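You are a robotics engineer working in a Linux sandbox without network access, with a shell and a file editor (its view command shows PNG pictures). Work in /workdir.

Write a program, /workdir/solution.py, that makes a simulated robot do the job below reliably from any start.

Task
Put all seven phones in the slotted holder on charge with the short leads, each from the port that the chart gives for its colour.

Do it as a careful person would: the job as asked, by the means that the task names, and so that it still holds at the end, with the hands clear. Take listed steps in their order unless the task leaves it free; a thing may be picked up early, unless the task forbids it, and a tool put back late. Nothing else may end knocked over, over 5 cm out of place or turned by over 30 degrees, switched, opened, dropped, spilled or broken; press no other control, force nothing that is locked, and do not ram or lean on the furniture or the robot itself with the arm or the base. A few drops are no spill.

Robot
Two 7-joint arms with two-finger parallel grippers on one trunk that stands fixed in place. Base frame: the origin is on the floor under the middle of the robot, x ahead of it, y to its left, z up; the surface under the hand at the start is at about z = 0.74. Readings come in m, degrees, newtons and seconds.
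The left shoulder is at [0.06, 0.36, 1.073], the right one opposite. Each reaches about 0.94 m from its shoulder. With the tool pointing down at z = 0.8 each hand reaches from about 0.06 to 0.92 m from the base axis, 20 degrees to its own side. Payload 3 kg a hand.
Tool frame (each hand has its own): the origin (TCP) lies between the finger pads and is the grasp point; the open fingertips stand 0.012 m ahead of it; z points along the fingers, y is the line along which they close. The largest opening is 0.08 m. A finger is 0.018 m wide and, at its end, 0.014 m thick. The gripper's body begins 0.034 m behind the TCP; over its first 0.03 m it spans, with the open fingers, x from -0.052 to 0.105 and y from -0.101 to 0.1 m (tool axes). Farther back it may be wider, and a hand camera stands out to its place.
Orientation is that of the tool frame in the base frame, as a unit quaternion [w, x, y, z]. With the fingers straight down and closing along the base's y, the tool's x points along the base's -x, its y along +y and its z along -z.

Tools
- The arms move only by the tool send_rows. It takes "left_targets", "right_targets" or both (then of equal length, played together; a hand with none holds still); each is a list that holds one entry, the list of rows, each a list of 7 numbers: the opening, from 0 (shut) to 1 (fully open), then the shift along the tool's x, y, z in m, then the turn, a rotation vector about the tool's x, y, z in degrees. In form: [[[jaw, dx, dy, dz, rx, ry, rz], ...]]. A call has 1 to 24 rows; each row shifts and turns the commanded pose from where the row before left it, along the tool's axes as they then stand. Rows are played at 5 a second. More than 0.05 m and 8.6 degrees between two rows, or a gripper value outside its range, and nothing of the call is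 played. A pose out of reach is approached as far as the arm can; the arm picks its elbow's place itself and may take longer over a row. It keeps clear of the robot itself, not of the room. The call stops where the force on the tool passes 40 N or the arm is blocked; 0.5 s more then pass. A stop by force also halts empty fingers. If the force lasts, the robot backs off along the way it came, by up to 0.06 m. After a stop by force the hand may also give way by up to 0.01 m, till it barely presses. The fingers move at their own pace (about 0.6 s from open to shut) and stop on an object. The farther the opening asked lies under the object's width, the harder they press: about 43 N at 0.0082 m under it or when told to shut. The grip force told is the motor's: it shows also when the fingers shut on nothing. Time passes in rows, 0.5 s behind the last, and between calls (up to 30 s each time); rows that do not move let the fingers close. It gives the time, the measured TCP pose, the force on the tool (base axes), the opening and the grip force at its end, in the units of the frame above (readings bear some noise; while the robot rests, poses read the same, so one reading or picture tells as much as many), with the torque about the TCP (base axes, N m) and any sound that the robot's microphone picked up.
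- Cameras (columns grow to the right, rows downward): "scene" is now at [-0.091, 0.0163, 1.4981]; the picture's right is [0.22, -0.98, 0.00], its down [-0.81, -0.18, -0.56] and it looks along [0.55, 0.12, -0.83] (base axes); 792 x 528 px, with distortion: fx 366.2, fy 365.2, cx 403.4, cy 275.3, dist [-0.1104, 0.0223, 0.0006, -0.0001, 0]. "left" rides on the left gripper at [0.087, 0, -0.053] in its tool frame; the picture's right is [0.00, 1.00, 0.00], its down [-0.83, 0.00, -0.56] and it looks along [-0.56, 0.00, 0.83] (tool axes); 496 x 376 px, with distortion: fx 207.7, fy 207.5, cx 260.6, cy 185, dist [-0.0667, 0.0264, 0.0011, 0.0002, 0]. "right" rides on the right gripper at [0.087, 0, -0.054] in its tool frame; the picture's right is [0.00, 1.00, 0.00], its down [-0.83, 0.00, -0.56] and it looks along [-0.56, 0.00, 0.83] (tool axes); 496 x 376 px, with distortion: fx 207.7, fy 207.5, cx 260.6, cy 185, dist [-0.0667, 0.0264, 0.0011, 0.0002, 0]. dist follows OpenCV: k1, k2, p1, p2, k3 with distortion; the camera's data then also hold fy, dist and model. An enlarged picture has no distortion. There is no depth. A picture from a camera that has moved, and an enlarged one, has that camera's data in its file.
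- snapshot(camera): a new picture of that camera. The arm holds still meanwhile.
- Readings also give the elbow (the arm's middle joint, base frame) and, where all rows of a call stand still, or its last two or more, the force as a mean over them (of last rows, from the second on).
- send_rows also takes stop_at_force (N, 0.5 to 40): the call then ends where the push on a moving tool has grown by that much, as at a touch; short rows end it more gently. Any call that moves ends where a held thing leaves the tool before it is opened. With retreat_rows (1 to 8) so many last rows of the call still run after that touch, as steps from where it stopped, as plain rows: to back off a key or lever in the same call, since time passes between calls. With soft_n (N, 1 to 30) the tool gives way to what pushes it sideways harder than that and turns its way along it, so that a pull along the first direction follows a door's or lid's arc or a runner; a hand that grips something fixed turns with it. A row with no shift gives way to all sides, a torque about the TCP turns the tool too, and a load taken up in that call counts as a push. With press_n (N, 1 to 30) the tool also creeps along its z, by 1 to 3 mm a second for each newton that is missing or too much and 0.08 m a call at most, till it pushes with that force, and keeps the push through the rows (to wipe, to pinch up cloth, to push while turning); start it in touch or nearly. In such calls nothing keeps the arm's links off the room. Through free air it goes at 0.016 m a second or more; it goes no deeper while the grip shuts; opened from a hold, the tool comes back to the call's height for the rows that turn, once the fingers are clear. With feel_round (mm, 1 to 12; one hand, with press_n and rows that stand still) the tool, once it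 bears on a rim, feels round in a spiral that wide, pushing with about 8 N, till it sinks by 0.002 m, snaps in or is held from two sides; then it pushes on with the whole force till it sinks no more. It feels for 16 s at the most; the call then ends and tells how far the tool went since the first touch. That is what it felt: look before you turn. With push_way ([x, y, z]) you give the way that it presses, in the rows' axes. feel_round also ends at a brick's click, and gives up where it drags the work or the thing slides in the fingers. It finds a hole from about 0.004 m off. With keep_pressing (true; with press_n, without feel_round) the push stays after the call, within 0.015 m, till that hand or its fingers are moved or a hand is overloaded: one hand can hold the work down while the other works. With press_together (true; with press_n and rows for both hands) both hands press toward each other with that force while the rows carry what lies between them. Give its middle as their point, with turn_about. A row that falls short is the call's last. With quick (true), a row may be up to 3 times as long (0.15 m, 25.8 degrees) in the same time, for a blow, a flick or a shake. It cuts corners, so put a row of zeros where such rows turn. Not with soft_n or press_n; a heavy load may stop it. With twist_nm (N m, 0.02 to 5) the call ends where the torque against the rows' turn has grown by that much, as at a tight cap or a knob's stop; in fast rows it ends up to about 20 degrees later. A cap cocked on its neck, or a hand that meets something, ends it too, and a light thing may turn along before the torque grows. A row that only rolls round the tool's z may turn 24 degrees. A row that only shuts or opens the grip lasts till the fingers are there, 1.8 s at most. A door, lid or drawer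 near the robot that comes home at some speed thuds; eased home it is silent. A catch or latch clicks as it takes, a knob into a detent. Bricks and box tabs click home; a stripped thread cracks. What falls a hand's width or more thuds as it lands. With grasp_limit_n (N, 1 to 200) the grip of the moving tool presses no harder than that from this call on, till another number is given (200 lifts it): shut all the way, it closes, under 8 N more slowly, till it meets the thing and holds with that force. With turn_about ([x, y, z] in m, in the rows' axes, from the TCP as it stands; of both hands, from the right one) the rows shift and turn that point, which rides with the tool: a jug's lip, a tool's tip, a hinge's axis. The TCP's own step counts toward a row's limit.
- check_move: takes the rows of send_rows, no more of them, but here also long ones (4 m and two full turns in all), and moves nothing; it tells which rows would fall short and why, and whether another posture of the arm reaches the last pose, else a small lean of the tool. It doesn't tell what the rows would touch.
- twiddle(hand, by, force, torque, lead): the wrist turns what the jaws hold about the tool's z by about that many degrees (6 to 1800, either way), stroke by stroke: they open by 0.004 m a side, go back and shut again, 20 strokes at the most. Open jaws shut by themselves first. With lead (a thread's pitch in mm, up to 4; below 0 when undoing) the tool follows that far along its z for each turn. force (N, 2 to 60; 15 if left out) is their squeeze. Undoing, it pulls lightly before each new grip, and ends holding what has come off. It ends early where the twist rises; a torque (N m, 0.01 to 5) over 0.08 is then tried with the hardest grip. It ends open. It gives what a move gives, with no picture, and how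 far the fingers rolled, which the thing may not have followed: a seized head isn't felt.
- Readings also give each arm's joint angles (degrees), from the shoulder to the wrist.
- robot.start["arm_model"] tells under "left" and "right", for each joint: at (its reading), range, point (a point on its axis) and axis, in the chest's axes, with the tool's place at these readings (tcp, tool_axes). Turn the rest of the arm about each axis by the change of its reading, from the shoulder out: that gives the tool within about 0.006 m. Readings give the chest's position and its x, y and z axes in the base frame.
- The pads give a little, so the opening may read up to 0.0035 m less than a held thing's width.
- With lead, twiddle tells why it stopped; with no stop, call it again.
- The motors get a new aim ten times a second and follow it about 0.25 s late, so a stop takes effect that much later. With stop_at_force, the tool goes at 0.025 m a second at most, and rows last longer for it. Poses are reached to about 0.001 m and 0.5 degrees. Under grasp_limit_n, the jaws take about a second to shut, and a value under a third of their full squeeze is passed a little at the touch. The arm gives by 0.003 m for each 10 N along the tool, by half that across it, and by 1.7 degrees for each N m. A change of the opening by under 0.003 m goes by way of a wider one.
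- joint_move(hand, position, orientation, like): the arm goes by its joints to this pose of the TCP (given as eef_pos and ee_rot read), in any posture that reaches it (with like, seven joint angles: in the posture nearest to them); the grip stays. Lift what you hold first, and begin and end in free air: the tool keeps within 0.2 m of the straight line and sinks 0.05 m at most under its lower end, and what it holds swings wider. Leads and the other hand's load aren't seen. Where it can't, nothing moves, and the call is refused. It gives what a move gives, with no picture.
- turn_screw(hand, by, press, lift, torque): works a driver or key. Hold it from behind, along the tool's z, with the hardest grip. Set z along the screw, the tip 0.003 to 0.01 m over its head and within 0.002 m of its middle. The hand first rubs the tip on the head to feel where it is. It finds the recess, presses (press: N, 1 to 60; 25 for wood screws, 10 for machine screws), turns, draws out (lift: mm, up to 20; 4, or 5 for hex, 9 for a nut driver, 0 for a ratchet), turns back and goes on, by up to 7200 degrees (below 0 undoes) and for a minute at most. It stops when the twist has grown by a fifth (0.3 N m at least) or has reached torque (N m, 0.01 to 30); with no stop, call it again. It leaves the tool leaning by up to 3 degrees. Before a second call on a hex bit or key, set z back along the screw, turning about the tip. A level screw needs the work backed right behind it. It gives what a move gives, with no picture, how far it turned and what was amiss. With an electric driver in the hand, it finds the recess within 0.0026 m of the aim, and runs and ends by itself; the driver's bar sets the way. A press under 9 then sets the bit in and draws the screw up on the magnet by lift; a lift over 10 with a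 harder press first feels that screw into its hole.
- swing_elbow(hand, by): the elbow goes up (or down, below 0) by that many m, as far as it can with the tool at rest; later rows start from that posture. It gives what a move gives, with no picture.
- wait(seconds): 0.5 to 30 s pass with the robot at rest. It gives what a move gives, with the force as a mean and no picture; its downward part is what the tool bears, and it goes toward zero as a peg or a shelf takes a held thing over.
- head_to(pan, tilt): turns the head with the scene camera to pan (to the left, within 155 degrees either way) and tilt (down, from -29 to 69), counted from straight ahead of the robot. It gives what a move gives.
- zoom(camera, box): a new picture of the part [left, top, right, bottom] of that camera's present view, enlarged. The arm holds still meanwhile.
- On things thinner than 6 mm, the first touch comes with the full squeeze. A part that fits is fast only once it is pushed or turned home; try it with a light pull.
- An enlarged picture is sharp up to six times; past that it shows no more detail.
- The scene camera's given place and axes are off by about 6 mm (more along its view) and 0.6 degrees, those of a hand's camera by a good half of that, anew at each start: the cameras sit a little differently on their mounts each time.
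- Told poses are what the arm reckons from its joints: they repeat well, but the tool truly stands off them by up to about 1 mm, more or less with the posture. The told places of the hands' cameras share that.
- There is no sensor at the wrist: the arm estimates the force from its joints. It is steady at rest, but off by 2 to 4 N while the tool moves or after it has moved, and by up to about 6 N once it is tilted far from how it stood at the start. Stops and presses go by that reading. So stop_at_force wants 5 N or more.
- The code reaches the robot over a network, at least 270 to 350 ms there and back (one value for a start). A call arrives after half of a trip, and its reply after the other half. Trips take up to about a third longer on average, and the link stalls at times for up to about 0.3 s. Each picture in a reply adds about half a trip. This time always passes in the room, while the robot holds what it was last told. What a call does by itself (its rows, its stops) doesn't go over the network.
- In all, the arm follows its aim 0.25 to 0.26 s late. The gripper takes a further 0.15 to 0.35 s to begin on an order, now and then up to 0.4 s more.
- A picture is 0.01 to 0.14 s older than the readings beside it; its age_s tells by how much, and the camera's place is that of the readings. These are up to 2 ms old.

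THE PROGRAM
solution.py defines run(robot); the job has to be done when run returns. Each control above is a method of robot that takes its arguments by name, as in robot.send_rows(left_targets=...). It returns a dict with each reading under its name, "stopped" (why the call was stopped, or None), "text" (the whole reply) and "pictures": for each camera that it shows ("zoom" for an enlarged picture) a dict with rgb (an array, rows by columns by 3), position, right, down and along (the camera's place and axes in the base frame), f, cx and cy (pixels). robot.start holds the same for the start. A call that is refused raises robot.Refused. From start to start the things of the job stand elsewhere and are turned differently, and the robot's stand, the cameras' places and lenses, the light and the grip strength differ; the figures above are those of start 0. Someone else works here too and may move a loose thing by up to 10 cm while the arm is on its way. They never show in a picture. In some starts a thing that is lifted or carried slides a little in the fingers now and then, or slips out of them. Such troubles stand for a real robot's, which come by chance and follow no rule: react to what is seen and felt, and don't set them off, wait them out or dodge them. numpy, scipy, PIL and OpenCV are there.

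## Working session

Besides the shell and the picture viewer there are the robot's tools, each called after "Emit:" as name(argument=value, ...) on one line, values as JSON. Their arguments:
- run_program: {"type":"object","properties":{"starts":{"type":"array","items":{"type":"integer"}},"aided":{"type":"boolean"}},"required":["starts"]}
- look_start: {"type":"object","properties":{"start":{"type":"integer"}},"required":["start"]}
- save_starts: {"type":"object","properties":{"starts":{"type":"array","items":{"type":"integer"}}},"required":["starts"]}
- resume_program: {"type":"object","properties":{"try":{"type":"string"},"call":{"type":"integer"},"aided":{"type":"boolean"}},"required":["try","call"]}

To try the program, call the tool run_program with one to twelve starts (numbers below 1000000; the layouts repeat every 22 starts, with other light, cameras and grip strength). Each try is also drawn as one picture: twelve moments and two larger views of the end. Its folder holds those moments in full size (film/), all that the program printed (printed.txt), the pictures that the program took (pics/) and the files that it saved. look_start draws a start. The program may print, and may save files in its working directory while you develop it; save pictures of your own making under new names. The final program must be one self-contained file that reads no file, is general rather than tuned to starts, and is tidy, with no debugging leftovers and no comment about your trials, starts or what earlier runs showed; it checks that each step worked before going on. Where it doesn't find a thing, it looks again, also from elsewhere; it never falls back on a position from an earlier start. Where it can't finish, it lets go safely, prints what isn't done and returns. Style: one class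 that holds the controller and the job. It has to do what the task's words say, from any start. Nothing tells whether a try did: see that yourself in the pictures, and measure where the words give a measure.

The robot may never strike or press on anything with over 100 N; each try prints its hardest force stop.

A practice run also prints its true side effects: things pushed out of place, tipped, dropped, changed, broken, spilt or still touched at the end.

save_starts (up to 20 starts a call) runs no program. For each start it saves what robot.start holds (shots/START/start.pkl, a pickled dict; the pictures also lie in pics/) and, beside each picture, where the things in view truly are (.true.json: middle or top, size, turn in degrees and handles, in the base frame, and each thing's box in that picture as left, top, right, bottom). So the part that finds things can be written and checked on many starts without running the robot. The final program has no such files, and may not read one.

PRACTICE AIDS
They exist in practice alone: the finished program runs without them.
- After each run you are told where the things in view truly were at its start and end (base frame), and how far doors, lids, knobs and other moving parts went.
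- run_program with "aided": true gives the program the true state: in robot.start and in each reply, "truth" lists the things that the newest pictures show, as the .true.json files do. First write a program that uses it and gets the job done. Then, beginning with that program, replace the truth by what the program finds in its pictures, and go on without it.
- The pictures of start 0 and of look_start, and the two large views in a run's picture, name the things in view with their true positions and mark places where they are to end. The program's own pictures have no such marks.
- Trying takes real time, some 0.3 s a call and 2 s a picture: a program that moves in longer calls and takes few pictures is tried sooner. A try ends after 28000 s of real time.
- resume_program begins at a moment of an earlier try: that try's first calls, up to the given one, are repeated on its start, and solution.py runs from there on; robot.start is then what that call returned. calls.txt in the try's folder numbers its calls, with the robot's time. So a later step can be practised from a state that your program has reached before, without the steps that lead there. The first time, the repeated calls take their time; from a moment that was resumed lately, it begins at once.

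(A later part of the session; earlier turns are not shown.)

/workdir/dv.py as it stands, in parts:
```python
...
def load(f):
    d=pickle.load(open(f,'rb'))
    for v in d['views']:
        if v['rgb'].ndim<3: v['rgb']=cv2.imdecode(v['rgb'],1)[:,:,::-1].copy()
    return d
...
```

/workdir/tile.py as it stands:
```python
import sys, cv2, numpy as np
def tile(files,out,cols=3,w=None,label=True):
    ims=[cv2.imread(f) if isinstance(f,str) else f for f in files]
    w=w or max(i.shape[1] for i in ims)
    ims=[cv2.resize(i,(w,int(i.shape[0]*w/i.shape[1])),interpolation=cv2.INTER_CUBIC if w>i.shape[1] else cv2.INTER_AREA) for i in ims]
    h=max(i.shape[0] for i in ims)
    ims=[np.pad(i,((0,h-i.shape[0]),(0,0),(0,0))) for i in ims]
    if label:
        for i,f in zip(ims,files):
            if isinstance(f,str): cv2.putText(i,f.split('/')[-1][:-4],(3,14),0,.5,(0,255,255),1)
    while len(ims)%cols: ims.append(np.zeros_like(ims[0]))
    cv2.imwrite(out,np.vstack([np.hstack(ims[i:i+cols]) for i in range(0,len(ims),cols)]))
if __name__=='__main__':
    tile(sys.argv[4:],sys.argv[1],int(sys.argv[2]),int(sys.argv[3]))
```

```bash
cd /workdir; for s in 6; do echo == $s; cut -c1-190 runs/024_start$s/log.txt | grep -v truth | tail -120; done
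```

```text
== 6
  501 #275 pick left wide [-196 3 4.0] head 158 pitch 1 roll 3
  516 #280   fit 0.99 top 0.98 [-194 3 4.2] head 159 pitch 2 roll 4 crowd 0.00
  521 #283   gripped 0.0152 [ 0.1  0.5 -0.5] lean -0 yaw -0
  523 #284 step 5 [] {'l': ('wide', False)}
  535 #290   hang right slim 0.34 [46. 37. 20.] [14.2 18.7 42.2] tilt [-5. -1.] twist -10
  540 #294   hang right slim 0.35 [51. 34. 21.] [13.4 20.8 42. ] tilt [ -2. -18.] twist 11
  545 #298   hang right slim 0.34 [52. 31. 18.] [12.9 23.8 42.5] tilt [-10. -32.] twist 35
  550 #302   hang right slim 0.34 [51. 31. 19.] [12.9 23.8 42.6] tilt [-10. -31.] twist 35
  556 #306   hang right slim 0.36 [52. 37. 20.] [13.4 21.4 42.1] tilt [ -2. -18.] twist 12
  561 #310   hang right slim 0.37 [50. 39. 21.] [13.4 20.8 41.9] tilt [ -2. -18.] twist 11
  576 #315 TROUBLE advance the hanging slim plug could not be taken
  587 #322 step 5 [] {}
  587 #325 choose 1.35 {'lw': 1.65, 'ls': 1.4, 'rw': 1.4, 'rs': 1.65}
  587 #325 pick left slim [-243 85 3.7] head -70 pitch 0 roll -2
  609 #331   fit 0.97 top 0.98 [-243 85 3.1] head -68 pitch -0 roll 0 crowd 0.48
  614 #334   gripped 0.0109 [-0.2 -0.1  0.2] lean -0 yaw -0
  616 #335 step 5 [] {'l': ('slim', False)}
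  616 #335   bring left 0.74 1
  627 #341   hang right wide 0.36 [59.  1. 50.] [-12.1 -19.5  32.6] tilt [-15. -23.] twist 32
  632 #345   hang right wide 0.37 [49. 18. 43.] [ 14.1 -19.3  37.5] tilt [-3. 13.] twist -14
  637 #349   hang right wide 0.40 [80. 38.  2.] [41.8 17.4 15.1] tilt [ -3. -26.] twist 37
  643 #353   hang right wide 0.75 [72. 88. 71.] [26.6 -6.1 19.1] tilt [ -5. -30.] twist 36
  648 #357   hang right wide 0.75 [72. 89. 71.] [26.6 -6.1 19.2] tilt [ -4. -30.] twist 37
  648 #357   shift holder (0.05025965067801381, 42.08805905203818) 0.02
  658 #362   hang right wide 0.77 [74. 79. 80.] [10.2  1.  -0.8] tilt [ 18. -24.] twist 2
  664 #366   hang right wide 0.78 [74. 79. 80.] [10.1  1.1 -0.7] tilt [ 18. -24.] twist 3
  672 #369   taken 0.0073 kink -26
  672 #369 step 5 [] {'l': ('slim', False), 'r': ('wide', False)}
  682 #376   hang left slim 0.37 [57. 41. 13.] [46.7 19.1 -0.4] tilt [ 19. -19.] twist -40
  688 #380   hang left slim 0.43 [75. 43.  9.] [46.1 14.  -1.5] tilt [21. -3.] twist -28
  693 #384   hang left slim 0.38 [87. 27.  2.] [45.2 14.4  8.4] tilt [  6. -21.] twist 58
  698 #388   hang left slim 0.40 [71. 41. 11.] [46.7 14.  -0.6] tilt [22. -1.] twist -24
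  703 #392   hang left slim 0.41 [72. 42.  9.] [46.3 14.  -1.7] tilt [21. -2.] twist -26
  708 #396   hang left slim 0.38 [86. 26.  2.] [45.2 14.2  8.4] tilt [  6. -21.] twist 59
  725 #401 TROUBLE advance the hanging slim plug could not be taken
  733 #410 PLAN whole (-24, -35)
  733 #410 step 6 [] {}
  733 #413 choose 1.55 {'lw': 1.42, 'ls': 1.65, 'rw': 1.65, 'rs': 1.42}
  733 #413 pick left wide [-196 -198 3.7] head -38 pitch -1 roll -1
  755 #419   fit 0.97 top 0.99 [-196 -200 3.7] head -38 pitch 0 roll 1 crowd 0.00
  761 #422   gripped 0.0152 [-0.1  0.4  0. ] lean -35 yaw 24
  763 #423 step 6 [] {'l': ('wide', False)}
  764 #424 INJECT whole 0.3 left
  764 #425 HEARD ['heard: thud']
  769 #427 TROUBLE advance injected whole 0.3
  783 #434 step 6 [] {}
  783 #437 choose 1.53 {'lw': 1.42, 'ls': 1.65, 'rw': 1.65, 'rs': 1.42}
  783 #437 pick left wide [-147 -232 3.6] head -40 pitch -1 roll -0
  808 #444   fit 0.96 top 0.98 [-147 -233 3.6] head -41 pitch 1 roll 2 crowd 0.00
  813 #447   gripped 0.0152 [-0.3 -0.   0.2] lean -0 yaw -0
  815 #448 step 6 [] {'l': ('wide', False)}
  826 #454   hang right slim 0.80 [92. 91. 60.] [-9.1 28.9 26.3] tilt [ 1. 24.] twist -44
  831 #458   hang right slim 0.81 [92. 91. 63.] [-9.1 28.9 26.2] tilt [ 1. 24.] twist -44
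  831 #458   shift holder (0.07937477308980312, 46.34405529192525) -0.028
  836 #459 TROUBLE advance a move ended early: out of reach
  839 #464   DRIFT right 39 [ 12.  -6.  10. 137.  35.  45. -93.] [-26.  -9.  48. 136.  42.  48. -97.] step 5 q6 39
  844 #465 step 6 [] {'l': ('wide', False)}
  853 #471   hang right slim 0.82 [93. 94. 64.] [-5.2 20.9 24.3] tilt [-0. 23.] twist -47
  859 #475   hang right slim 0.81 [93. 93. 62.] [-5.2 20.9 24.3] tilt [-0. 23.] twist -47
  859 #475   shift holder (0.07322498052731695, 49.83594899246923) -0.037
  864 #476 TROUBLE advance a move ended early: out of reach
  867 #481   DRIFT right 38 [ 13.  -6.   9. 137.  35.  45. -92.] [-25.  -9.  46. 136.  41.  48. -96.] step 5 q6 39
  873 #482 step 6 [] {'l': ('wide', False)}
  882 #488   hang right slim 0.78 [93. 94. 49.] [-4.4 18.7 23.1] tilt [ 1. 22.] twist -45
  887 #492   hang right slim 0.78 [93. 94. 49.] [-4.4 18.8 23.1] tilt [ 1. 22.] twist -45
  887 #492   shift holder (0.06812282353604823, 46.71228976763495) -0.034
  893 #493 TROUBLE advance a move ended early: out of reach
  895 #498   DRIFT right 37 [ 14.  -6.   8. 137.  35.  45. -92.] [-24.  -9.  45. 136.  41.  48. -96.] step 5 q6 39
  915 #506 PLAN None (32, 14)
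  915 #506 step 5 [] {}
  915 #509 choose 1.57 {'lw': 1.65, 'ls': 1.4, 'rw': 1.4, 'rs': 1.65}
  915 #509 pick right wide [-135 217 3.5] head 88 pitch -2 roll 2
  940 #516   fit 0.97 top 0.98 [-135 217 4.2] head 90 pitch 1 roll -1 crowd 0.00
  946 #519   gripped 0.0149 [-0.2 -0.3  0.7] lean 14 yaw -32
  948 #520 step 5 [] {'r': ('wide', False)}
  958 #526   hang left slim 0.70 [65. 62. 87.] [-0.4 -7.4  1.3] tilt [ 1. -2.] twist 6
  963 #530   hang left slim 0.70 [64. 62. 84.] [-0.4 -7.4  1.1] tilt [ 1. -2.] twist 8
  971 #533   taken 0.0059 kink 2
  971 #533 step 5 [] {'r': ('wide', False), 'l': ('slim', True)}
  983 #540   hang right wide 0.80 [73. 85. 83.] [3.2 4.3 4.5] tilt [3. 4.] twist 5
  988 #544   hang right wide 0.80 [73. 85. 84.] [3.2 4.3 4.5] tilt [3. 4.] twist 5
  996 #547   taken 0.0073 kink 4
  996 #547 step 5 [] {'l': ('slim', True), 'r': ('wide', True)}
 1002 #549   bring left 0.65 stages 2
 1008 #555   slots {-37: [0.6, 1.3], -113: [0.9, 1.7], -151: [1.1, 1.9], -75: [0.6, 1.4]}
 1008 #555   inspect left slim 0.71 [-3.2  0.   1.5] tilt -1
 1013 #557   touch left slim [ 0.1 -0.6  5.3] True
 1015 #558   felt [ 0.2 -0.7  1.9] False [-0.7, 0.1, 15.1] 
 1023 #563 step 5 ['slim'] {'r': ('wide', True)}
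 1031 #565   bring right 0.67 stages 2
 1037 #571   slots {152: [0.6, -0.8], 114: [0.4, -0.8], 38: [0.2, -0.8], 0: [0.2, -0.8], -37: [0.1, -0.8], -75: [0.0, -0.7]}
 1037 #571   inspect right wide 0.98 [-1.  -0.2 -1.1] tilt 0
 1042 #573   touch right wide [ 0.3 -0.4  4.6] False
 1045 #574   felt [ 0.2 -0.7  0.1] True [0.5, -0.6, 1.1]  it sank and bears again, or is held fro
 1060 #583 PLAN None (24, -21)
 1060 #583 step 6 [] {}
 1060 #586 choose 1.35 {'lw': 1.42, 'ls': 1.65, 'rw': 1.65, 'rs': 1.42}
 1060 #586 pick right slim [-239 23 4.9] head -149 pitch -4 roll 42
 1074 #591   fit 0.96 top 0.96 [-238 22 3.8] head -146 pitch -7 roll -3 crowd 0.00
 1079 #594   gripped 0.0112 [-0.1  0.2  0. ] lean -21 yaw -24
 1082 #595 step 6 [] {'r': ('slim', False)}
 1094 #601   hang left wide 0.76 [69. 84. 89.] [ 3.4 -1.7 23.6] tilt [ 5. 20.] twist -62
 1099 #605   hang left wide 0.77 [71. 84. 89.] [ 3.4 -1.7 23.6] tilt [ 5. 20.] twist -62
 1099 #605   shift holder (0.06525204840243289, 65.65624235317011) -0.062
 1105 #606 TROUBLE advance a move ended early: out of reach
 1113 #612 step 6 [] {'r': ('slim', False)}
 1123 #618   hang left wide 0.77 [69. 85. 86.] [ 7.5 -4.8 22. ] tilt [ 6. 19.] twist -61
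 1128 #622   hang left wide 0.77 [69. 85. 86.] [ 7.5 -4.8 22. ] tilt [ 6. 19.] twist -61
 1128 #622   shift holder (0.0649203474254028, 64.69645539273606) -0.063
 1134 #623 TROUBLE advance a move ended early: out of reach
 1142 #629 step 6 [] {'r': ('slim', False)}
 1151 #635   hang left wide 0.76 [65. 85. 87.] [ 7.5 -4.9 22.1] tilt [ 6. 19.] twist -62
 1156 #639   hang left wide 0.75 [65. 85. 85.] [ 7.5 -4.8 22.1] tilt [ 6. 19.] twist -62
 1156 #639   shift holder (0.06515509849460015, 64.97282551223384) -0.063
 1162 #640 TROUBLE advance a move ended early: out of reach
 1170 #646 step 6 [] {'r': ('slim', False)}
 1179 #652   hang left wide 0.76 [68. 85. 87.] [ 7.7 -4.8 22. ] tilt [ 6. 19.] twist -61
 1185 #656   hang left wide 0.76 [68. 85. 87.] [ 7.7 -4.8 22. ] tilt [ 6. 19.] twist -62
 1185 #656   shift holder (0.06490881270307365, 64.84188359710835) -0.063
 1191 #657 TROUBLE advance a move ended early: out of reach
```

```bash
cd /workdir; grep -n -E '^(44[5-9]|45[0-9]|46[0-9]|59[2-9]|60[0-9]|61[0-9]) ' runs/024_start6/moves.txt | cut -c1-230; head -3 runs/024_start6/log.txt | cut -c1-200; ls runs/024_start6 | tr '\n' ' '
```

```text
264:445 810.4 send_ l n4 p[0.514, -0.26, 0.764] q[41, 68, 22, 60, -24, 56, -157] F[1.4, -0.1, 0.4] w0.0221  (1 57) 
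265:446 811.8 send_ l n3 p[0.513, -0.26, 0.754] q[41, 69, 22, 59, -24, 56, -157] F[0.9, 1.1, -0.7] w0.0221  (0 56) 
266:447 813.4 send_ l n1 p[0.514, -0.26, 0.754] q[41, 69, 22, 59, -25, 56, -157] F[-0.7, 0.4, 0.0] w0.0152  
267:448 815.2 send_ l n5 p[0.504, -0.259, 0.873] q[39, 55, 25, 67, -23, 63, -156] F[-0.2, 1.8, -1.2] w0.0149  (3 57) 
268:449 818.5 send_ l n12 p[0.587, 0.02, 1.162] q[13, 13, 23, 90, -5, 78, -144] F[2.5, 0.8, -0.2] w0.0149  (6 62) 
269:450 821.7 joint r n0 p[0.531, -0.11, 0.931] q[14, 7, 11, 135, 40, 34, -98] F[-0.9, -1.1, -1.0] w0.0601  
270:451 825.6 wait  
271:455 830.7 wait  
272:459 836.1 send_ l n12 p[0.564, -0.029, 1.154] q[14, 15, 28, 88, -7, 78, -171] F[0.3, 2.4, 0.7] w0.0149  (4 76) FAR
273:463 839.1 send_ r n1 p[0.531, -0.11, 0.931] q[14, 7, 11, 135, 40, 34, -99] F[-1.9, -1.1, -0.4] w0.0719  
274:464 841.4 send_ r n3 p[0.511, -0.128, 1.017] q[-26, -9, 48, 136, 42, 48, -97] F[-1.7, -2.5, -1.2] w0.0719  (5 39) 
275:465 844.5 joint r n0 p[0.45, -0.45, 1.08] q[-1, -27, -11, 144, -6, 62, -9] F[-0.2, -1.6, -0.2] w0.0719  
276:466 846.4 send_ l n5 p[0.587, 0.02, 1.162] q[12, 13, 23, 90, -5, 79, -144] F[-0.8, -0.5, -0.7] w0.0149  (5 78) 
277:467 849.6 joint r n0 p[0.53, -0.11, 0.931] q[15, 7, 10, 135, 40, 34, -99] F[-1.1, -4.0, -0.2] w0.0719  
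278:468 853.4 wait  
352:592 1076.4 send_ r n3 p[0.44, -0.005, 0.767] q[26, 35, 14, 117, 3, 47, 26] F[-1.8, -0.8, 0.9] w0.0281  (1 47) 
353:593 1077.9 send_ r n3 p[0.44, -0.006, 0.757] q[27, 37, 14, 117, 2, 46, 26] F[-1.8, -1.4, 1.0] w0.0281  (0 46) 
354:594 1079.4 send_ r n1 p[0.44, -0.006, 0.757] q[26, 37, 14, 117, 2, 46, 26] F[-1.5, -1.3, 0.8] w0.0112  
355:595 1081.5 send_ r n6 p[0.503, -0.006, 0.877] q[24, 29, 14, 107, 3, 64, 24] F[-1.9, -1.3, -0.6] w0.0112  (4 48) 
356:596 1086.7 send_ r n22 p[0.586, -0.041, 1.149] q[3, 11, 32, 95, -6, 76, -145] F[-2.4, -0.7, -0.9] w0.0109  (9 66) 
357:597 1089.9 joint l n0 p[0.53, 0.09, 0.931] q[14, 8, 12, 134, 40, 33, -96] F[0.3, -0.1, 0.2] w0.0158  
358:598 1093.8 wait  
359:602 1099.1 wait  
360:606 1105.2 send_ r n16 p[0.56, -0.006, 1.143] q[2, 11, 37, 96, -7, 75, -188] F[-1.9, -1.8, 0.4] w0.0109  (4 72) FAR
361:610 1108.4 send_ l n1 p[0.53, 0.09, 0.931] q[14, 8, 12, 134, 40, 33, -96] F[-0.6, -2.2, 0.2] w0.0356  
362:611 1110.2 send_ l n3 p[0.51, 0.106, 1.017] q[8, -5, 17, 136, 36, 44, -91] F[0.0, 0.7, -1.1] w0.0356  (5 38) 
363:612 1113.3 joint l n0 p[0.45, 0.45, 1.08] q[-1, -27, -11, 144, -6, 62, -8] F[0.3, -0.3, 0.0] w0.0356  
364:613 1115.6 send_ r n7 p[0.587, -0.04, 1.148] q[3, 12, 31, 94, -6, 76, -145] F[-1.1, -1.6, 0.4] w0.0109  (6 75) 
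365:614 1118.8 joint l n0 p[0.53, 0.09, 0.931] q[16, 8, 11, 134, 40, 33, -96] F[1.2, 1.0, -0.7] w0.0356  
366:615 1122.7 wait  
367:619 1128.0 wait  
   49 #28 [668.4 -34.  802.5] yaw 0.07
   49 #28 PLAN whole (-24, 14)
   49 #28 step 3 [] {}
calls.txt film film.png k001_survey.pkl k002_pick.pkl k003_trouble.pkl k004_survey.pkl k005_pick.pkl k006_hang.pkl k007_hang.pkl k008_hang.pkl k009_hang.pkl k010_hang.pkl k011_hang.pkl k012_inspect.pkl k013_inspect.pkl k014_survey.pkl k015_pick.pkl k016_hang.pkl k017_hang.pkl k018_hang.pkl k019_hang.pkl k020_inspect.pkl k021_trouble.pkl k022_hang.pkl k023_hang.pkl k024_hang.pkl k025_hang.pkl k026_hang.pkl k027_hang.pkl k028_trouble.pkl k029_survey.pkl k030_pick.pkl k031_hang.pkl k032_hang.pkl k033_hang.pkl k034_hang.pkl k035_hang.pkl k036_hang.pkl k037_trouble.pkl k038_survey.pkl k039_pick.pkl k040_hang.pkl k041_hang.pkl k042_hang.pkl k043_hang.pkl k044_hang.pkl k045_hang.pkl k046_hang.pkl k047_hang.pkl k048_hang.pkl k049_hang.pkl k050_hang.pkl k051_hang.pkl k052_hang.pkl k053_trouble.pkl k054_survey.pkl k055_pick.pkl k056_trouble.pkl k057_survey.pkl k058_pick.pkl k059_hang.pkl k060_hang.pkl k061_trouble.pkl k062_hang.pkl k063_hang.pkl k064_trouble.pkl k065_hang.pkl k066_hang.pkl k067_trouble.pkl k068_survey.pkl k069_pick.pkl k070_hang.pkl k071_hang.pkl k072_hang.pkl k073_hang.pkl k074_inspect.pkl k075_inspect.pkl k076_survey.pkl k077_pick.pkl k078_hang.pkl k079_hang.pkl k080_trouble.pkl k081_hang.pkl k082_hang.pkl k083_trouble.pkl k084_hang.pkl k085_hang.pkl k086_trouble.pkl k087_hang.pkl k088_hang.pkl k089_trouble.pkl k090_end.pkl log.txt moves.txt pics printed.txt solution.py 
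```

```bash
cd /workdir; cat hv.py; cat ed.py
```

```text
import sys
from dv import *
ims=[]
for a in sys.argv[2:]:
    f,_,sel=a.partition(':')
    for f in sorted(glob.glob('runs/'+f+'.pkl')):
        d=load(f); r=d['rest']; P=[(0,r[1],r[0])] if len(r)>1 and isinstance(r[1],str) and 'n' not in sel else []
        for i,v in enumerate(d['views']):
            if sel.strip('n') and str(i) not in sel: continue
            im=draw(v,P); cv2.putText(im,f[5:-4].replace('start',''),(4,14),0,.5,(255,255,0),1,cv2.LINE_AA); ims.append(im)
c=int(sys.argv[1]); show(ims,c,1560//c if c>1 else None)
def sub(f,a,b):
    f='/workdir/'+f; s=open(f).read(); assert s.count(a)==1,(f,a,s.count(a)); open(f,'w').write(s.replace(a,b))
def cut(f,a,b,new=''):
    f='/workdir/'+f; s=open(f).read(); assert s.count(a)==1,(f,a,s.count(a)); i=s.index(a); j=s.index(b,i) if b else len(s); open(f,'w').write(s[:i]+new+s[j:])
A,B,C,D,E=['src/%s.py'%n for n in ('a_head','b_plug','c_robot','d_station','e_leads')]
```

```bash
cd /workdir; python3 hv.py 3 '024_start6/k025_hang' '024_start6/k035_hang' '024_start6/k041_hang' '024_start6/k059_hang' '024_start6/k078_hang'
```

```text
(no output)
```

View /workdir/viz/a.png

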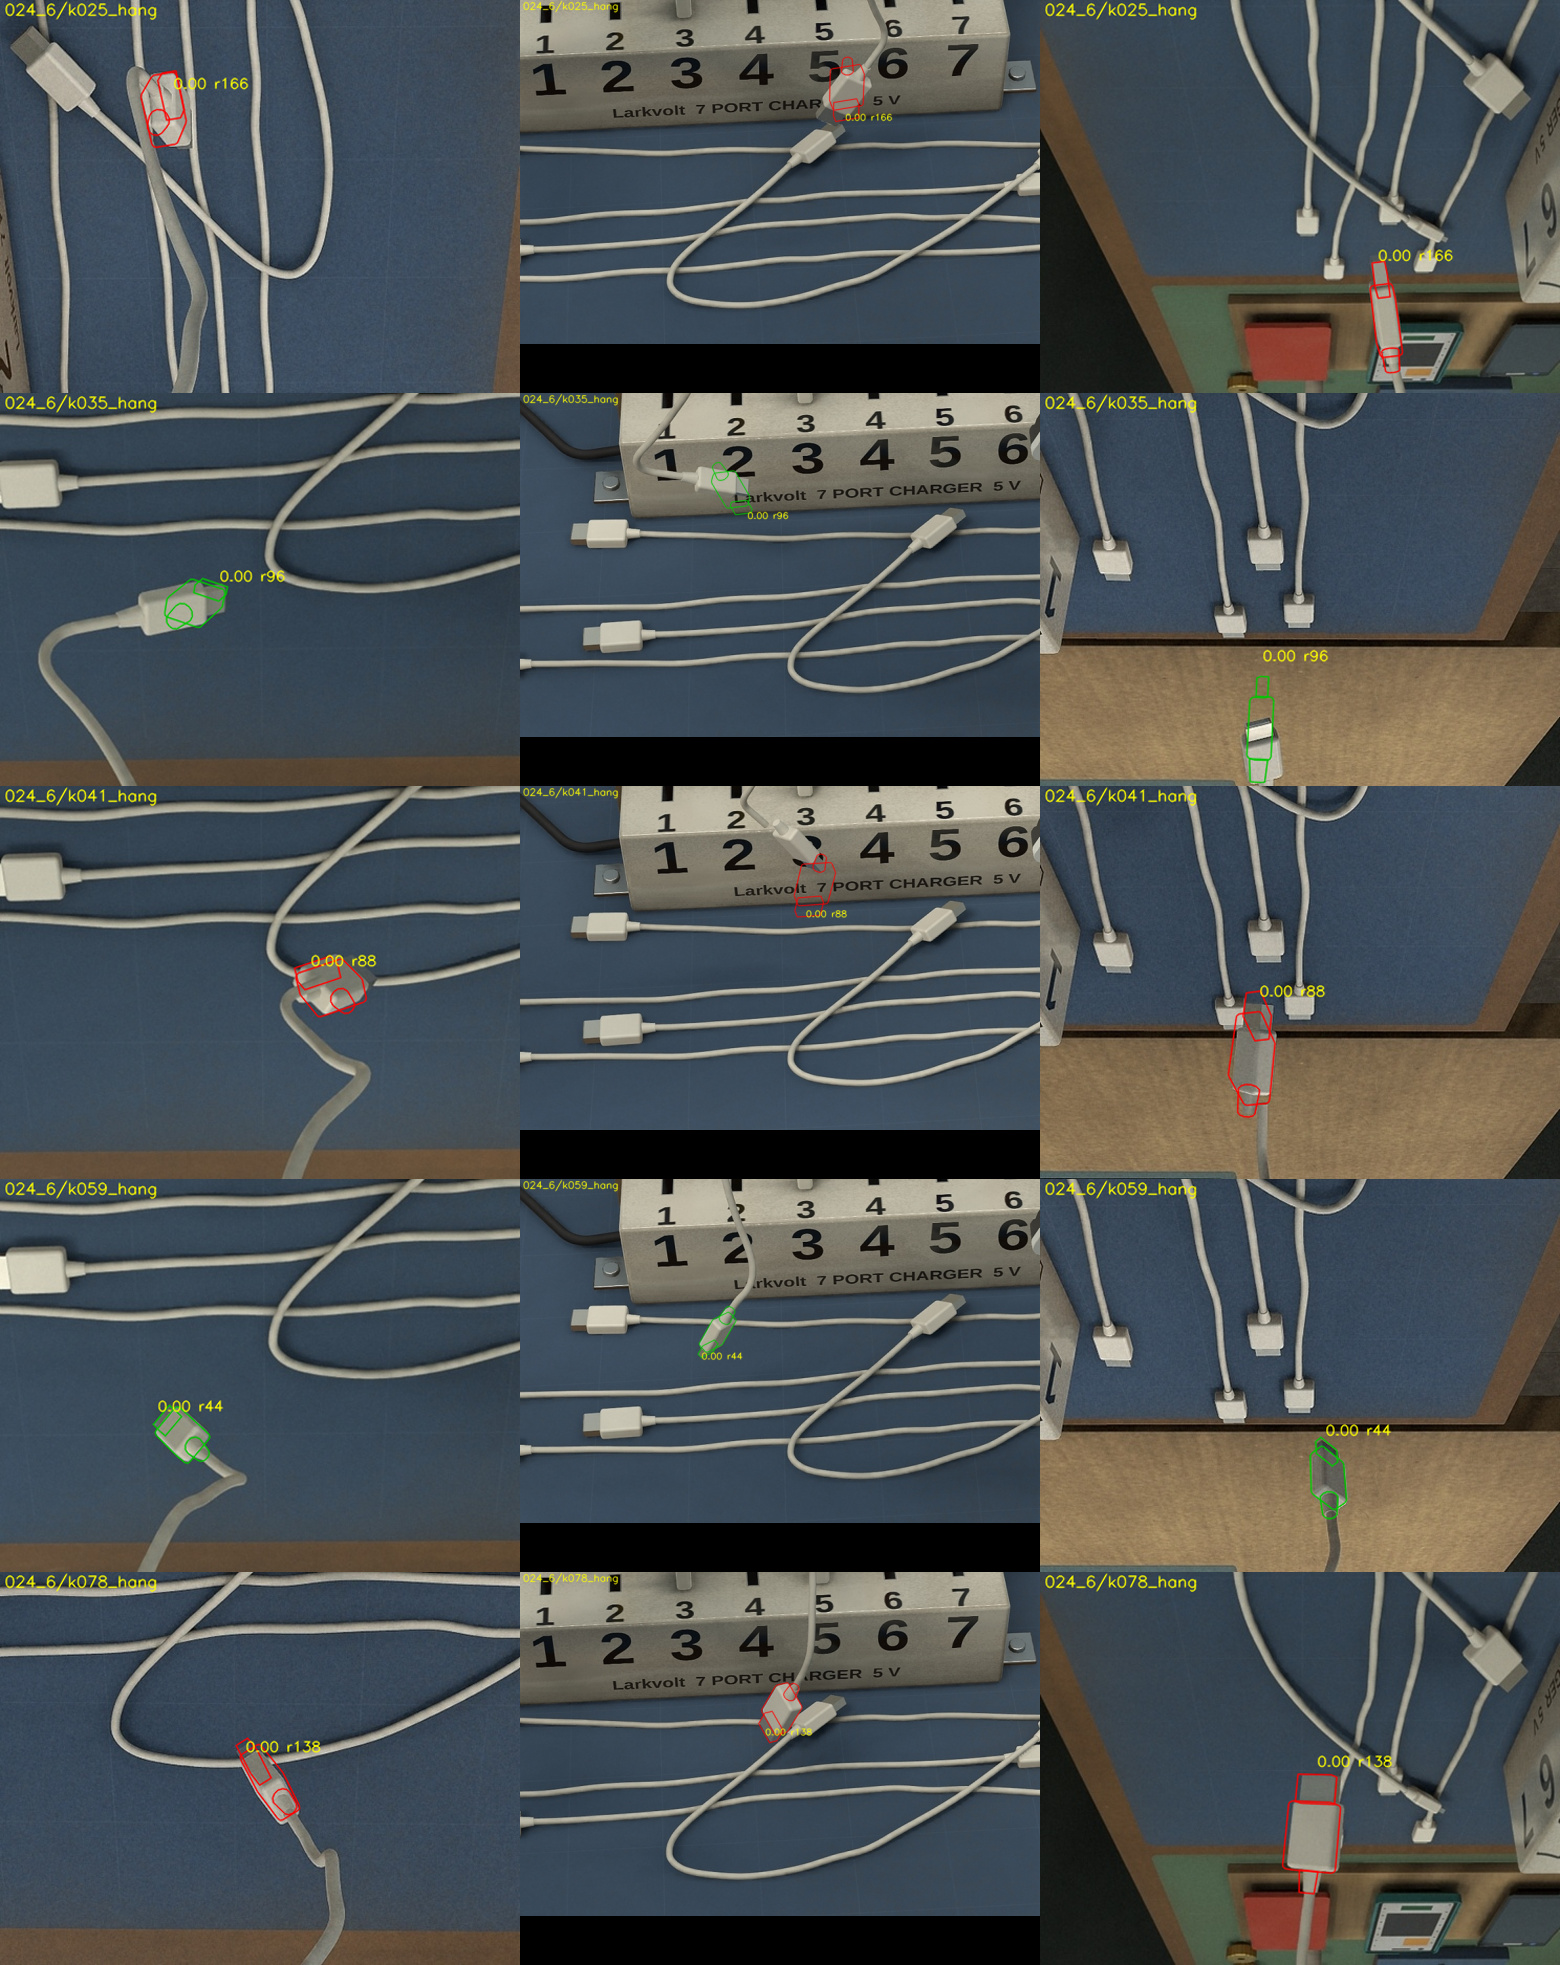

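```bash
cd /workdir; for s in 0 1 2 4 7 8 10 13 15; do echo == $s; grep -E 'INJECT|TROUBLE|shift holder|taken|rise|refused|blocked' runs/024_start$s/log.txt | grep -v 'injected' | awk '{ if ($3=="taken") { if ($6>12 || $6<-12) print } else print }' | cut -c1-130; done
```

```text
== 0
  126 #67   shift holder (0.012723650947134934, 21.381366521590085) 0.003
  200 #103 INJECT wide2 left
  276 #145   shift holder (0.010283838188060525, 36.31562469406224) -0.038
  300 #157   taken 0.007 kink 22
  408 #216 INJECT whole 1.0 right
  647 #345   shift holder (0.010087703626781247, 21.565315979844293) -0.005
  673 #358 INJECT wide1 left
  726 #391   taken 0.007 kink 14
== 1
   79 #43 INJECT whole 0.6 right
  131 #76   shift holder (0.06518159031498012, 51.21335886726322) -0.044
  185 #108 TROUBLE advance the hanging wide plug could not be taken
  261 #152   shift holder (0.03478825127809146, 72.7366083312637) -0.085
  329 #188   refused left [483.5 190.9 907.1] 0.38
  331 #190   refused left [491.  190.9 897.1] 0.76
  332 #192   refused left [498.5 191.  887.1] 2.00
  332 #192 TROUBLE advance a move was refused: it found no way there; nothing moved
  456 #264 INJECT slim1 left
  518 #306 TROUBLE advance the hanging slim plug could not be taken
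  570 #339   shift holder (0.03656654874233274, 57.63943631914846) -0.052
  596 #351   taken 0.007 kink -32
  615 #363   shift holder (0.043911858769453346, 78.18302698723419) -0.064
  639 #375   taken 0.0055 kink -32
  659 #387   shift holder (0.00712074641138343, 24.962772018274666) -0.006
  697 #410   shift holder (0.03916159399769967, 68.47271749320417) -0.072
  726 #426   taken 0.0055 kink 16
  911 #526 INJECT wide2 left
  989 #571   taken 0.007 kink -25
 1012 #585   taken 0.007 kink -18
 1036 #599   taken 0.007 kink -14
== 2
   82 #43 INJECT whole 1.0 left
  200 #109   refused right [ 477.6  -84.  1039.5] 0.12
  290 #160   shift holder (0.008347056587869913, 7.286820122261672) 0.0
  305 #169   shift holder (0.012412373381900996, 0.6538029021521204) 0.001
  356 #196 INJECT slim1 right
  532 #299   shift holder (0.01273334882688622, 21.699256663094474) 0.004
  573 #321 INJECT wide3
  610 #339 TROUBLE advance the wide plug is not in the fingers (0.0 m)
  682 #379   taken 0.0071 kink 20
== 4
   76 #40   blocked [0.2 0.4 5.1]
  150 #80 INJECT slim1 right
  282 #152 INJECT whole 0.6 right
  517 #283   shift holder (0.012468794654450206, 26.29087268829923) 0.004
  561 #306 INJECT wide3
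  596 #323 TROUBLE advance the wide plug is not in the fingers (0.0 m)
  671 #364   shift holder (0.014342603124098812, 3.6924694823873083) 0.045
  685 #373   shift holder (0.009719733599180293, 1.704924204691743) 0.038
  700 #382   shift holder (0.01225565639070163, 0.32174471284544526) 0.044
  714 #391   shift holder (0.014492886297166354, 1.3673755000535983) 0.052
  733 #398 TROUBLE advance the hanging wide plug could not be taken
  781 #427   shift holder (0.06419837465692192, 55.833978990685964) -0.029
  798 #436   shift holder (0.01056903995453345, 7.437236048289916) -0.026
  812 #445   shift holder (0.012097130869708593, 1.3930177233267649) -0.012
  837 #462   shift holder (0.01412699119167627, 12.82705287156166) -0.005
  856 #468 TROUBLE advance the hanging slim plug could not be taken
  908 #499   shift holder (0.08710482399566113, 88.58210374945438) 0.059
  925 #508   shift holder (0.01785883528936372, 1.1145859601723973) 0.037
  940 #517   shift holder (0.013854634342517432, 0.13415954480274012) 0.045
  955 #526   shift holder (0.010747240703454291, 0.27317954516928106) 0.054
  977 #533 TROUBLE advance the hanging wide plug could not be taken
 1030 #566   shift holder (0.0598158471923638, 88.80340790556079) 0.067
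 1056 #578   taken 0.0057 kink -35
 1074 #589   shift holder (0.045630191225310264, 60.91743360382644) -0.087
 1090 #598   shift holder (0.015720462599683797, 2.571925591948571) -0.013
 1105 #607   shift holder (0.016785554766509614, 0.9492507628155178) -0.003
 1146 #630   shift holder (0.0873042537603213, 84.5478494067646) -0.058
 1163 #639   shift holder (0.016495328813893238, 5.761359809978493) 0.004
 1186 #651   taken 0.0057 kink -17
 1203 #662   shift holder (0.07209685433085543, 81.6166098716453) -0.063
 1220 #671   shift holder (0.013301478488357414, 7.149827489217411) 0.002
 1244 #683   taken 0.0059 kink -15
== 7
  169 #94 INJECT wide2 left
  237 #134   taken 0.007 kink -34
  261 #148   taken 0.007 kink -31
  285 #162   taken 0.007 kink -31
  309 #176   taken 0.007 kink -30
  334 #190   taken 0.007 kink -28
  358 #204   taken 0.007 kink -27
  382 #218   taken 0.007 kink -25
  406 #232   taken 0.007 kink -24
  430 #246   taken 0.007 kink -24
  454 #260   taken 0.007 kink -23
  477 #274   taken 0.007 kink -22
  501 #288   taken 0.0068 kink -20
  530 #304   taken 0.007 kink -15
  594 #339   blocked [-0.1 -0.1  6.1]
  614 #350 INJECT whole 1.0 left
  688 #396   shift holder (0.011359320773390425, 29.191664573022916) -0.021
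  786 #456   rise right
  797 #458 TROUBLE advance the right arm finds no way
  824 #476 INJECT whole 0.6 right
 1060 #619 TROUBLE advance the hanging wide plug could not be taken
 1139 #669   shift holder (0.011082207348667751, 26.23832638428394) -0.016
== 8
  130 #72 INJECT slim1 right
  201 #112   refused left [490.6 179.2 896.8] 1.09
  201 #112 TROUBLE advance a move was refused: it found no way there; nothing moved
  374 #210 INJECT wide2 left
  559 #316 INJECT whole 0.6 left
== 10
  116 #64   shift holder (0.01200655707536255, 20.8528823165104) -0.002
  178 #96 INJECT wide2 left
  236 #132   shift holder (0.02043546621781482, 47.97875988180266) 0.012
  260 #144   taken 0.0073 kink 22
  351 #191 INJECT whole 1.0 left
  384 #210   blocked [0.1 0.3 2. ]
  398 #218   blocked [ 0.9 -0.1  2.2]
  466 #260   shift holder (0.0111783112434508, 23.814425774238757) -0.006
  640 #353 INJECT slim2 left
== 13
  172 #89 INJECT wide2 left
  237 #127   shift holder (0.028978692424822726, 54.87991914269824) 0.012
  262 #139   taken 0.007 kink 29
  320 #175   rise left
  333 #177 TROUBLE advance the left arm finds no way
  363 #195 INJECT whole 0.6 left
  603 #323 INJECT wide1 left
== 15
   78 #42 TROUBLE advance the slim plug is not in the fingers (0.0 m)
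  179 #98 INJECT wide3
  211 #114 TROUBLE advance the wide plug is not in the fingers (0.0 m)
  276 #151   shift holder (0.07346776457603728, 72.66654930741562) 0.049
  283 #152 TROUBLE advance a move ended early: out of reach
  306 #168   shift holder (0.07217162944054781, 73.96950115172824) 0.05
  313 #169 TROUBLE advance a move ended early: out of reach
  358 #193   blocked [0.7 0.1 2.3]
  372 #201   blocked [ 0.1 -0.3  8.2]
  387 #210 TROUBLE advance the fingers do not feel a wide plug (0.0 m)
  423 #230 INJECT whole 0.3 right
  678 #371 INJECT slim2 right
  726 #401   taken 0.006 kink 16
  874 #482   shift holder (0.009677755844735292, 23.17202216758303) -0.005
```

```bash
cd /workdir; sed -n '459p;606p' runs/024_start6/calls.txt | cut -c1-600; head -c 600 runs/024_start6/calls.txt; python3 - <<'E'
import pickle
s=pickle.load(open('shots/0/start.pkl','rb'))
print(s['arm_model']['left']['range'])
E
cat dv.py; cat t28.py | head -80
```

```text
459 836.1 s send_rows
606 1105.2 s send_rows
1 1.7 s joint_move
2 3.3 s joint_move
3 3.7 s zoom
4 4.3 s zoom
5 7.2 s joint_move
6 8.3 s send_rows
7 8.7 s zoom
8 9.2 s zoom
9 11.6 s send_rows
10 12.0 s zoom
11 14.8 s send_rows
12 15.1 s zoom
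13 18.3 s send_rows
14 21.6 s send_rows
15 23.4 s send_rows
16 26.1 s joint_move
17 29.4 s joint_move
18 31.2 s send_rows
19 31.6 s zoom
20 33.8 s send_rows
21 34.2 s zoom
22 37.0 s send_rows
23 37.3 s zoom
24 40.8 s send_rows
25 44.7 s send_rows
26 46.6 s send_rows
27 49.3 s joint_move
28 50.7 s zoom
29 51.4 s zoom
30 55.0 s zoom
31 58.8 s zoom
32 61.6 s joint_move
33 68.4 s joint_move
34 70.9 s join[[-164.0, 164.0], [-99.0, 99.0], [-164.0, 164.0], [6.0, 174.0], [-164.0, 164.0], [-33.0, 179.0], [-209.0, 119.0]]
import json,glob,cv2,numpy as np,pickle
from main import *
np.set_printoptions(precision=4,suppress=True,linewidth=200)
class R: start=pickle.load(open('/workdir/shots/0/start.pkl','rb'))
def loadview(png,camera='scene'):
    j=json.load(open(png[:-4]+'.json')); P=camera_pose(j)
    return dict(camera=camera,told=P,pose=P,rgb=cv2.imread(png)[:,:,::-1].copy(),f=j['f'],centre=np.array([j['cx'],j['cy']]))
from tile import tile
def show(ims,cols=3,w=None,out='viz/a.png'):
    o=[]
    for i in ims:
        if isinstance(i,dict): i=i['rgb']
        if i.dtype!=np.uint8: i=np.clip(i,0,255).astype(np.uint8)
        o.append(np.ascontiguousarray(i[:,:,::-1] if i.ndim==3 else np.dstack([i]*3)))
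    tile(o,out,cols,w)
def draw(view,plugs,mag=1):
    im=cv2.resize(view['rgb'],None,fx=mag,fy=mag,interpolation=cv2.INTER_CUBIC)
    for share,kind,plug in plugs:
        col=(255,0,0) if kind=='wide' else (0,200,0)
        for part in plug_parts(kind)[:3]:
            px=hull_of(view,carry(plug,part))[1]
            cv2.polylines(im,[np.round(((px+.5)*mag-.5)*16).astype(np.int32)],True,col,1,cv2.LINE_AA,4)
        u=project(view,carry(plug,[0,0,.012]))*mag
        roll=np.degrees(np.arctan2(plug[2,0],plug[2,1]))%180
        cv2.putText(im,'%.2f r%d'%(share,roll),(int(u[0]),int(u[1])),0,.45,(255,255,0),1,cv2.LINE_AA)
    return im
def load(f):
    d=pickle.load(open(f,'rb'))
    for v in d['views']:
        if v['rgb'].ndim<3: v['rgb']=cv2.imdecode(v['rgb'],1)[:,:,::-1].copy()
    return d
def ctl(d):
    c=Charging(R); c.station=d['station']; c.sockets=d['sockets']; c.state=d['state']; c.correction=d['corr']; c.mount=d['mount']; return c
# dry run of the choreography with a kinematic stand-in
from dv import *
import main,time,sys
LOG=[]
main.log=lambda *a:LOG.append(' '.join(map(str,a))); main.keep=lambda *a:0
class K(Charging):
    def joints(s,h): return s.J[h]
    def tool(s,h): return s.aim[h]
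    def move_joints(s,h,g,j): s.J[h]=j; s.aim[h]=g
    def travel(s,paths,**o):
        for h,p in paths.items():
            st=s.strain(h,s.J[h],list(p)); 
            if st>.7: LOG.append('%s:%s%.2f'%(s.tag,h[0],st))
            here=s.aim[h]
            for g in p:
                n=steps_between(here,g,.04,8)
                for k in range(n): s.J[h]=s.solve(h,between(here,g,(k+1)/n),s.J[h],8)[0]
                here=g
            s.aim[h]=here
        return True
    def stages(s,h,g,j,p):
        o=Charging.stages(s,h,g,j,p)
        if p>.031 and (not o or len(o)>2): LOG.append('j:%s%s'%(s.tag,len(o)))
        return o
    def grip(s,h,o): pass
    def holding(s,h): return True
    def wide_look(s): return 0
K.aim={}
def make(xy):
    c=K.__new__(K); b=Charging(R); c.__dict__.update(b.__dict__); c.J={h:b.joints(h) for h in HANDS}
    c.station=pose([*xy,0.802]); c.sockets=c.ports()+SOCKET_ROW; c.targets=c.sockets[[1,3,0,5,2,6,4]]; return c
K.inspect=lambda s,h:0
def press(s,h,a,seated): s.go(h,seated); return True
K.press_in=press
K.measure_hanging=lambda s,h,k:pose(s.spot(h)-Z*.01,turn(Z,-90*SIDE[h]+(24*SIDE[h] if s.held[OTHER[h]]['ready'] else 0))@axes_of(-Z,-Y))
K.width=lambda s,h:.007
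for xy in ((0.568,0.115),(0.568,0.065),(0.568,-0.085),(0.618,-0.035),(0.718,0.065),(0.718,-0.085)):
    c=make(xy); c.tag=''; print(xy)
    for n,port in enumerate(range(7)):
        LOG.clear(); c.held={}
        for h in HANDS: c.rest(h)
        sh={(h,k):c.share_cost(port,h,k) for h in HANDS for k in PLUGS}; opts=[]
        for (h,k),s in sh.items():
            sd=1 if k=='wide' else -1; plug=c.mat()@lying(k,np.array([-.22+.03*n,.19*sd,0]),90*sd); path=c.pick_path(h,plug,k)
            for pen,hold in c.hold_poses(h,inverse(path[1])@plug): opts.append((s+pen+max(.4,c.posture_for(h,path+[hold])[0]),h,k,plug,path+[hold]))
        cost,h,k,plug,path=min(opts,key=lambda o:o[0])
        try:
            c.tag='pick'; c.jump(h,*path); c.go(h,*path[1:4]); c.held[h]={'kind':k,'plug':inverse(path[1])@plug,'ready':False}
            for c.tag in 'hang','over','slim','wide': c.advance(port)
        except RuntimeError as e: LOG.append('ERR %s %s'%(c.tag,e))
        print('  ',port+1,h[0],k,'%.2f/%.2f'%(cost,sh[h,k]),*[l.strip().replace('bring ','b').replace('stages ','S') for l in LOG if not l.startswith(('step','  taken'))],sep=' ')
```

```bash
cd /workdir; grep -h FAR runs/02[1-4]_start*/moves.txt | cut -c1-200; echo; grep -E '^ *(7[6-9][0-9]|80[0-9]) ' runs/024_start7/log.txt | cut -c1-160; grep -E '^(449|45[0-9]) ' runs/024_start7/moves.txt | cut -c1-200; grep -E '^ *(3[0-3][0-9]) ' runs/024_start13/log.txt | cut -c1-160; grep -E '^(16[89]|17[0-9]) ' runs/024_start13/moves.txt | cut -c1-200
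```

```text
119 215.4 send_ l n3 p[0.454, 0.229, 0.922] q[-89, 64, 94, 167, -134, 64, 100] F[0.9, -0.7, -0.3] w0.0120  (7 64) FAR
152 282.7 send_ l n17 p[0.406, 0.06, 1.142] q[26, -19, 13, 128, 5, 71, 4] F[0.0, 0.9, -1.0] w0.0056  (5 68) FAR
169 313.0 send_ l n17 p[0.402, 0.062, 1.142] q[25, -19, 14, 128, 5, 71, 6] F[0.9, 2.8, -0.6] w0.0056  (5 69) FAR
459 836.1 send_ l n12 p[0.564, -0.029, 1.154] q[14, 15, 28, 88, -7, 78, -171] F[0.3, 2.4, 0.7] w0.0149  (4 76) FAR
476 864.3 send_ l n12 p[0.563, -0.026, 1.156] q[13, 15, 28, 88, -7, 78, -175] F[-0.2, 1.0, -1.5] w0.0149  (4 76) FAR
493 892.7 send_ l n12 p[0.564, -0.026, 1.155] q[13, 15, 29, 88, -7, 78, -176] F[0.1, 1.3, 0.0] w0.0149  (4 76) FAR
606 1105.2 send_ r n16 p[0.56, -0.006, 1.143] q[2, 11, 37, 96, -7, 75, -188] F[-1.9, -1.8, 0.4] w0.0109  (4 72) FAR
623 1134.0 send_ r n15 p[0.558, -0.006, 1.144] q[2, 11, 36, 96, -7, 75, -187] F[-1.8, -2.7, -0.9] w0.0109  (4 73) FAR
640 1162.3 send_ r n15 p[0.558, -0.007, 1.143] q[2, 11, 36, 96, -7, 75, -187] F[-0.4, -0.8, -0.3] w0.0109  (5 73) FAR
657 1191.0 send_ r n15 p[0.557, -0.007, 1.144] q[2, 11, 36, 96, -6, 75, -188] F[-0.4, -2.5, -0.2] w0.0109  (5 73) FAR

  761 #438   slots {189: [-1.1, 0.0], 151: [-1.5, -0.1], 113: [-1.2, -0.0], 75: [-1.4, -0.0], 37: [-1.6, -0.0], 0: [-1.6, -0.1], -38: [-2.0, -0.1]}
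  761 #438   inspect left wide 0.82 [-1.1  0.2  2.5] tilt -0
  761 #438     truth [-0.7 -0.   1.3] yaw -90.0 tilt 0
  764 #439     truth [ 0.4  0.6 -1.8] yaw -90.0 tilt 0
  766 #440   touch left wide [ 0.1 -0.   3. ] False
  769 #441   felt [-0.5  0.1 -0.1] True [-0.8, -0.4, 1.2] it sank and bears again, or is held from
  786 #453 PLAN whole (32, -21)
  786 #453 step 7 [] {}
  786 #456 choose 1.81 {'lw': 1.98, 'ls': 1.7, 'rw': 1.7, 'rs': 1.98}
  786 #456 pick right wide [-143 219 3.6] head 88 pitch -1 roll -0
  786 #456   rise right
  797 #458 TROUBLE advance the right arm finds no way
  802 #463 step 7 [] {}
  802 #466 choose 2.06 {'lw': 1.98, 'ls': 1.7, 'rw': 1.7, 'rs': 1.98}
  802 #466 pick right slim [-160 -237 2.9] head -88 pitch -2 roll 0
449 781.3 joint l n0 p[0.45, 0.295, 1.029] q[5, -25, 5, 152, 2, 51, 8] F[0.6, -1.1, -1.2] w0.0160  
450 783.0 joint l n0 p[0.45, 0.55, 1.08] q[-6, -21, -18, 138, -7, 62, -20] F[-0.6, -2.4, -3.2] w0.0160  
451 786.3 joint r n0 p[0.45, -0.35, 1.08] q[5, -28, -3, 146, -2, 63, 3] F[0.9, 0.8, 1.6] w0.0157  
457 796.1 send_ r n2 p[0.45, -0.43, 1.08] q[1, -28, -10, 145, -5, 63, -6] F[1.5, 0.3, 2.2] w0.0157  (4 63) 
458 797.4 joint r n0 p[0.45, -0.349, 1.081] q[5, -28, -3, 146, -2, 63, 3] F[-0.4, -0.2, 0.4] w0.0157  
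  300 #161   slots {114: [0.3, 0.6], 76: [0.4, 0.5], 38: [0.1, 0.5], 0: [0.3, 0.5], -37: [0.3, 0.5], -75: [0.4, 0.6], -113: [0.6, 0.6]}
  300 #161   inspect left wide 0.76 [-0.3 -0.7 -1.2] tilt 1
  300 #161     truth [ 0.1 -0.7 -2.4] yaw -90.0 tilt 0
  303 #162     truth [ 0.7 -0.6 -0.9] yaw -90.0 tilt 1
  305 #163   touch left wide [ 0.5 -0.   8.6] False
  308 #164   felt [-0.9  0.1 -0.4] True [-2.1, -1.7, 1.2] it sank and bears again, or is held from
  320 #172 PLAN whole (-32, -35)
  320 #172 step 5 [] {}
  320 #175 choose 1.62 {'lw': 1.65, 'ls': 1.4, 'rw': 1.4, 'rs': 1.65}
  320 #175 pick left slim [-164 -228 3.3] head -88 pitch -2 roll 1
  320 #175   rise left
  333 #177 TROUBLE advance the left arm finds no way
  338 #182 step 5 [] {}
  338 #185 choose 1.65 {'lw': 1.65, 'ls': 1.4, 'rw': 1.4, 'rs': 1.65}
  338 #185 pick left wide [-199 204 3.5] head 89 pitch -1 roll 1
168 314.7 send_ l n2 p[0.6, 0.114, 0.978] q[33, 12, -8, 119, 0, 44, 25] F[0.7, -1.5, -1.7] w0.0157  (5 43) 
169 316.9 joint l n0 p[0.449, 0.55, 1.08] q[-6, -21, -19, 139, -8, 62, -20] F[-1.1, -1.6, -1.3] w0.0157  
170 320.2 joint r n0 p[0.45, -0.35, 1.08] q[5, -28, -4, 146, -2, 63, 3] F[2.0, -0.3, -1.3] w0.0164  
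176 332.1 send_ l n2 p[0.45, 0.63, 1.08] q[-8, -14, -25, 131, -6, 62, -30] F[-3.0, -4.6, 0.0] w0.0157  (5 62) 
177 333.4 joint l n0 p[0.45, 0.55, 1.08] q[-6, -21, -18, 138, -8, 62, -20] F[0.7, -2.0, -1.0] w0.0157  
```

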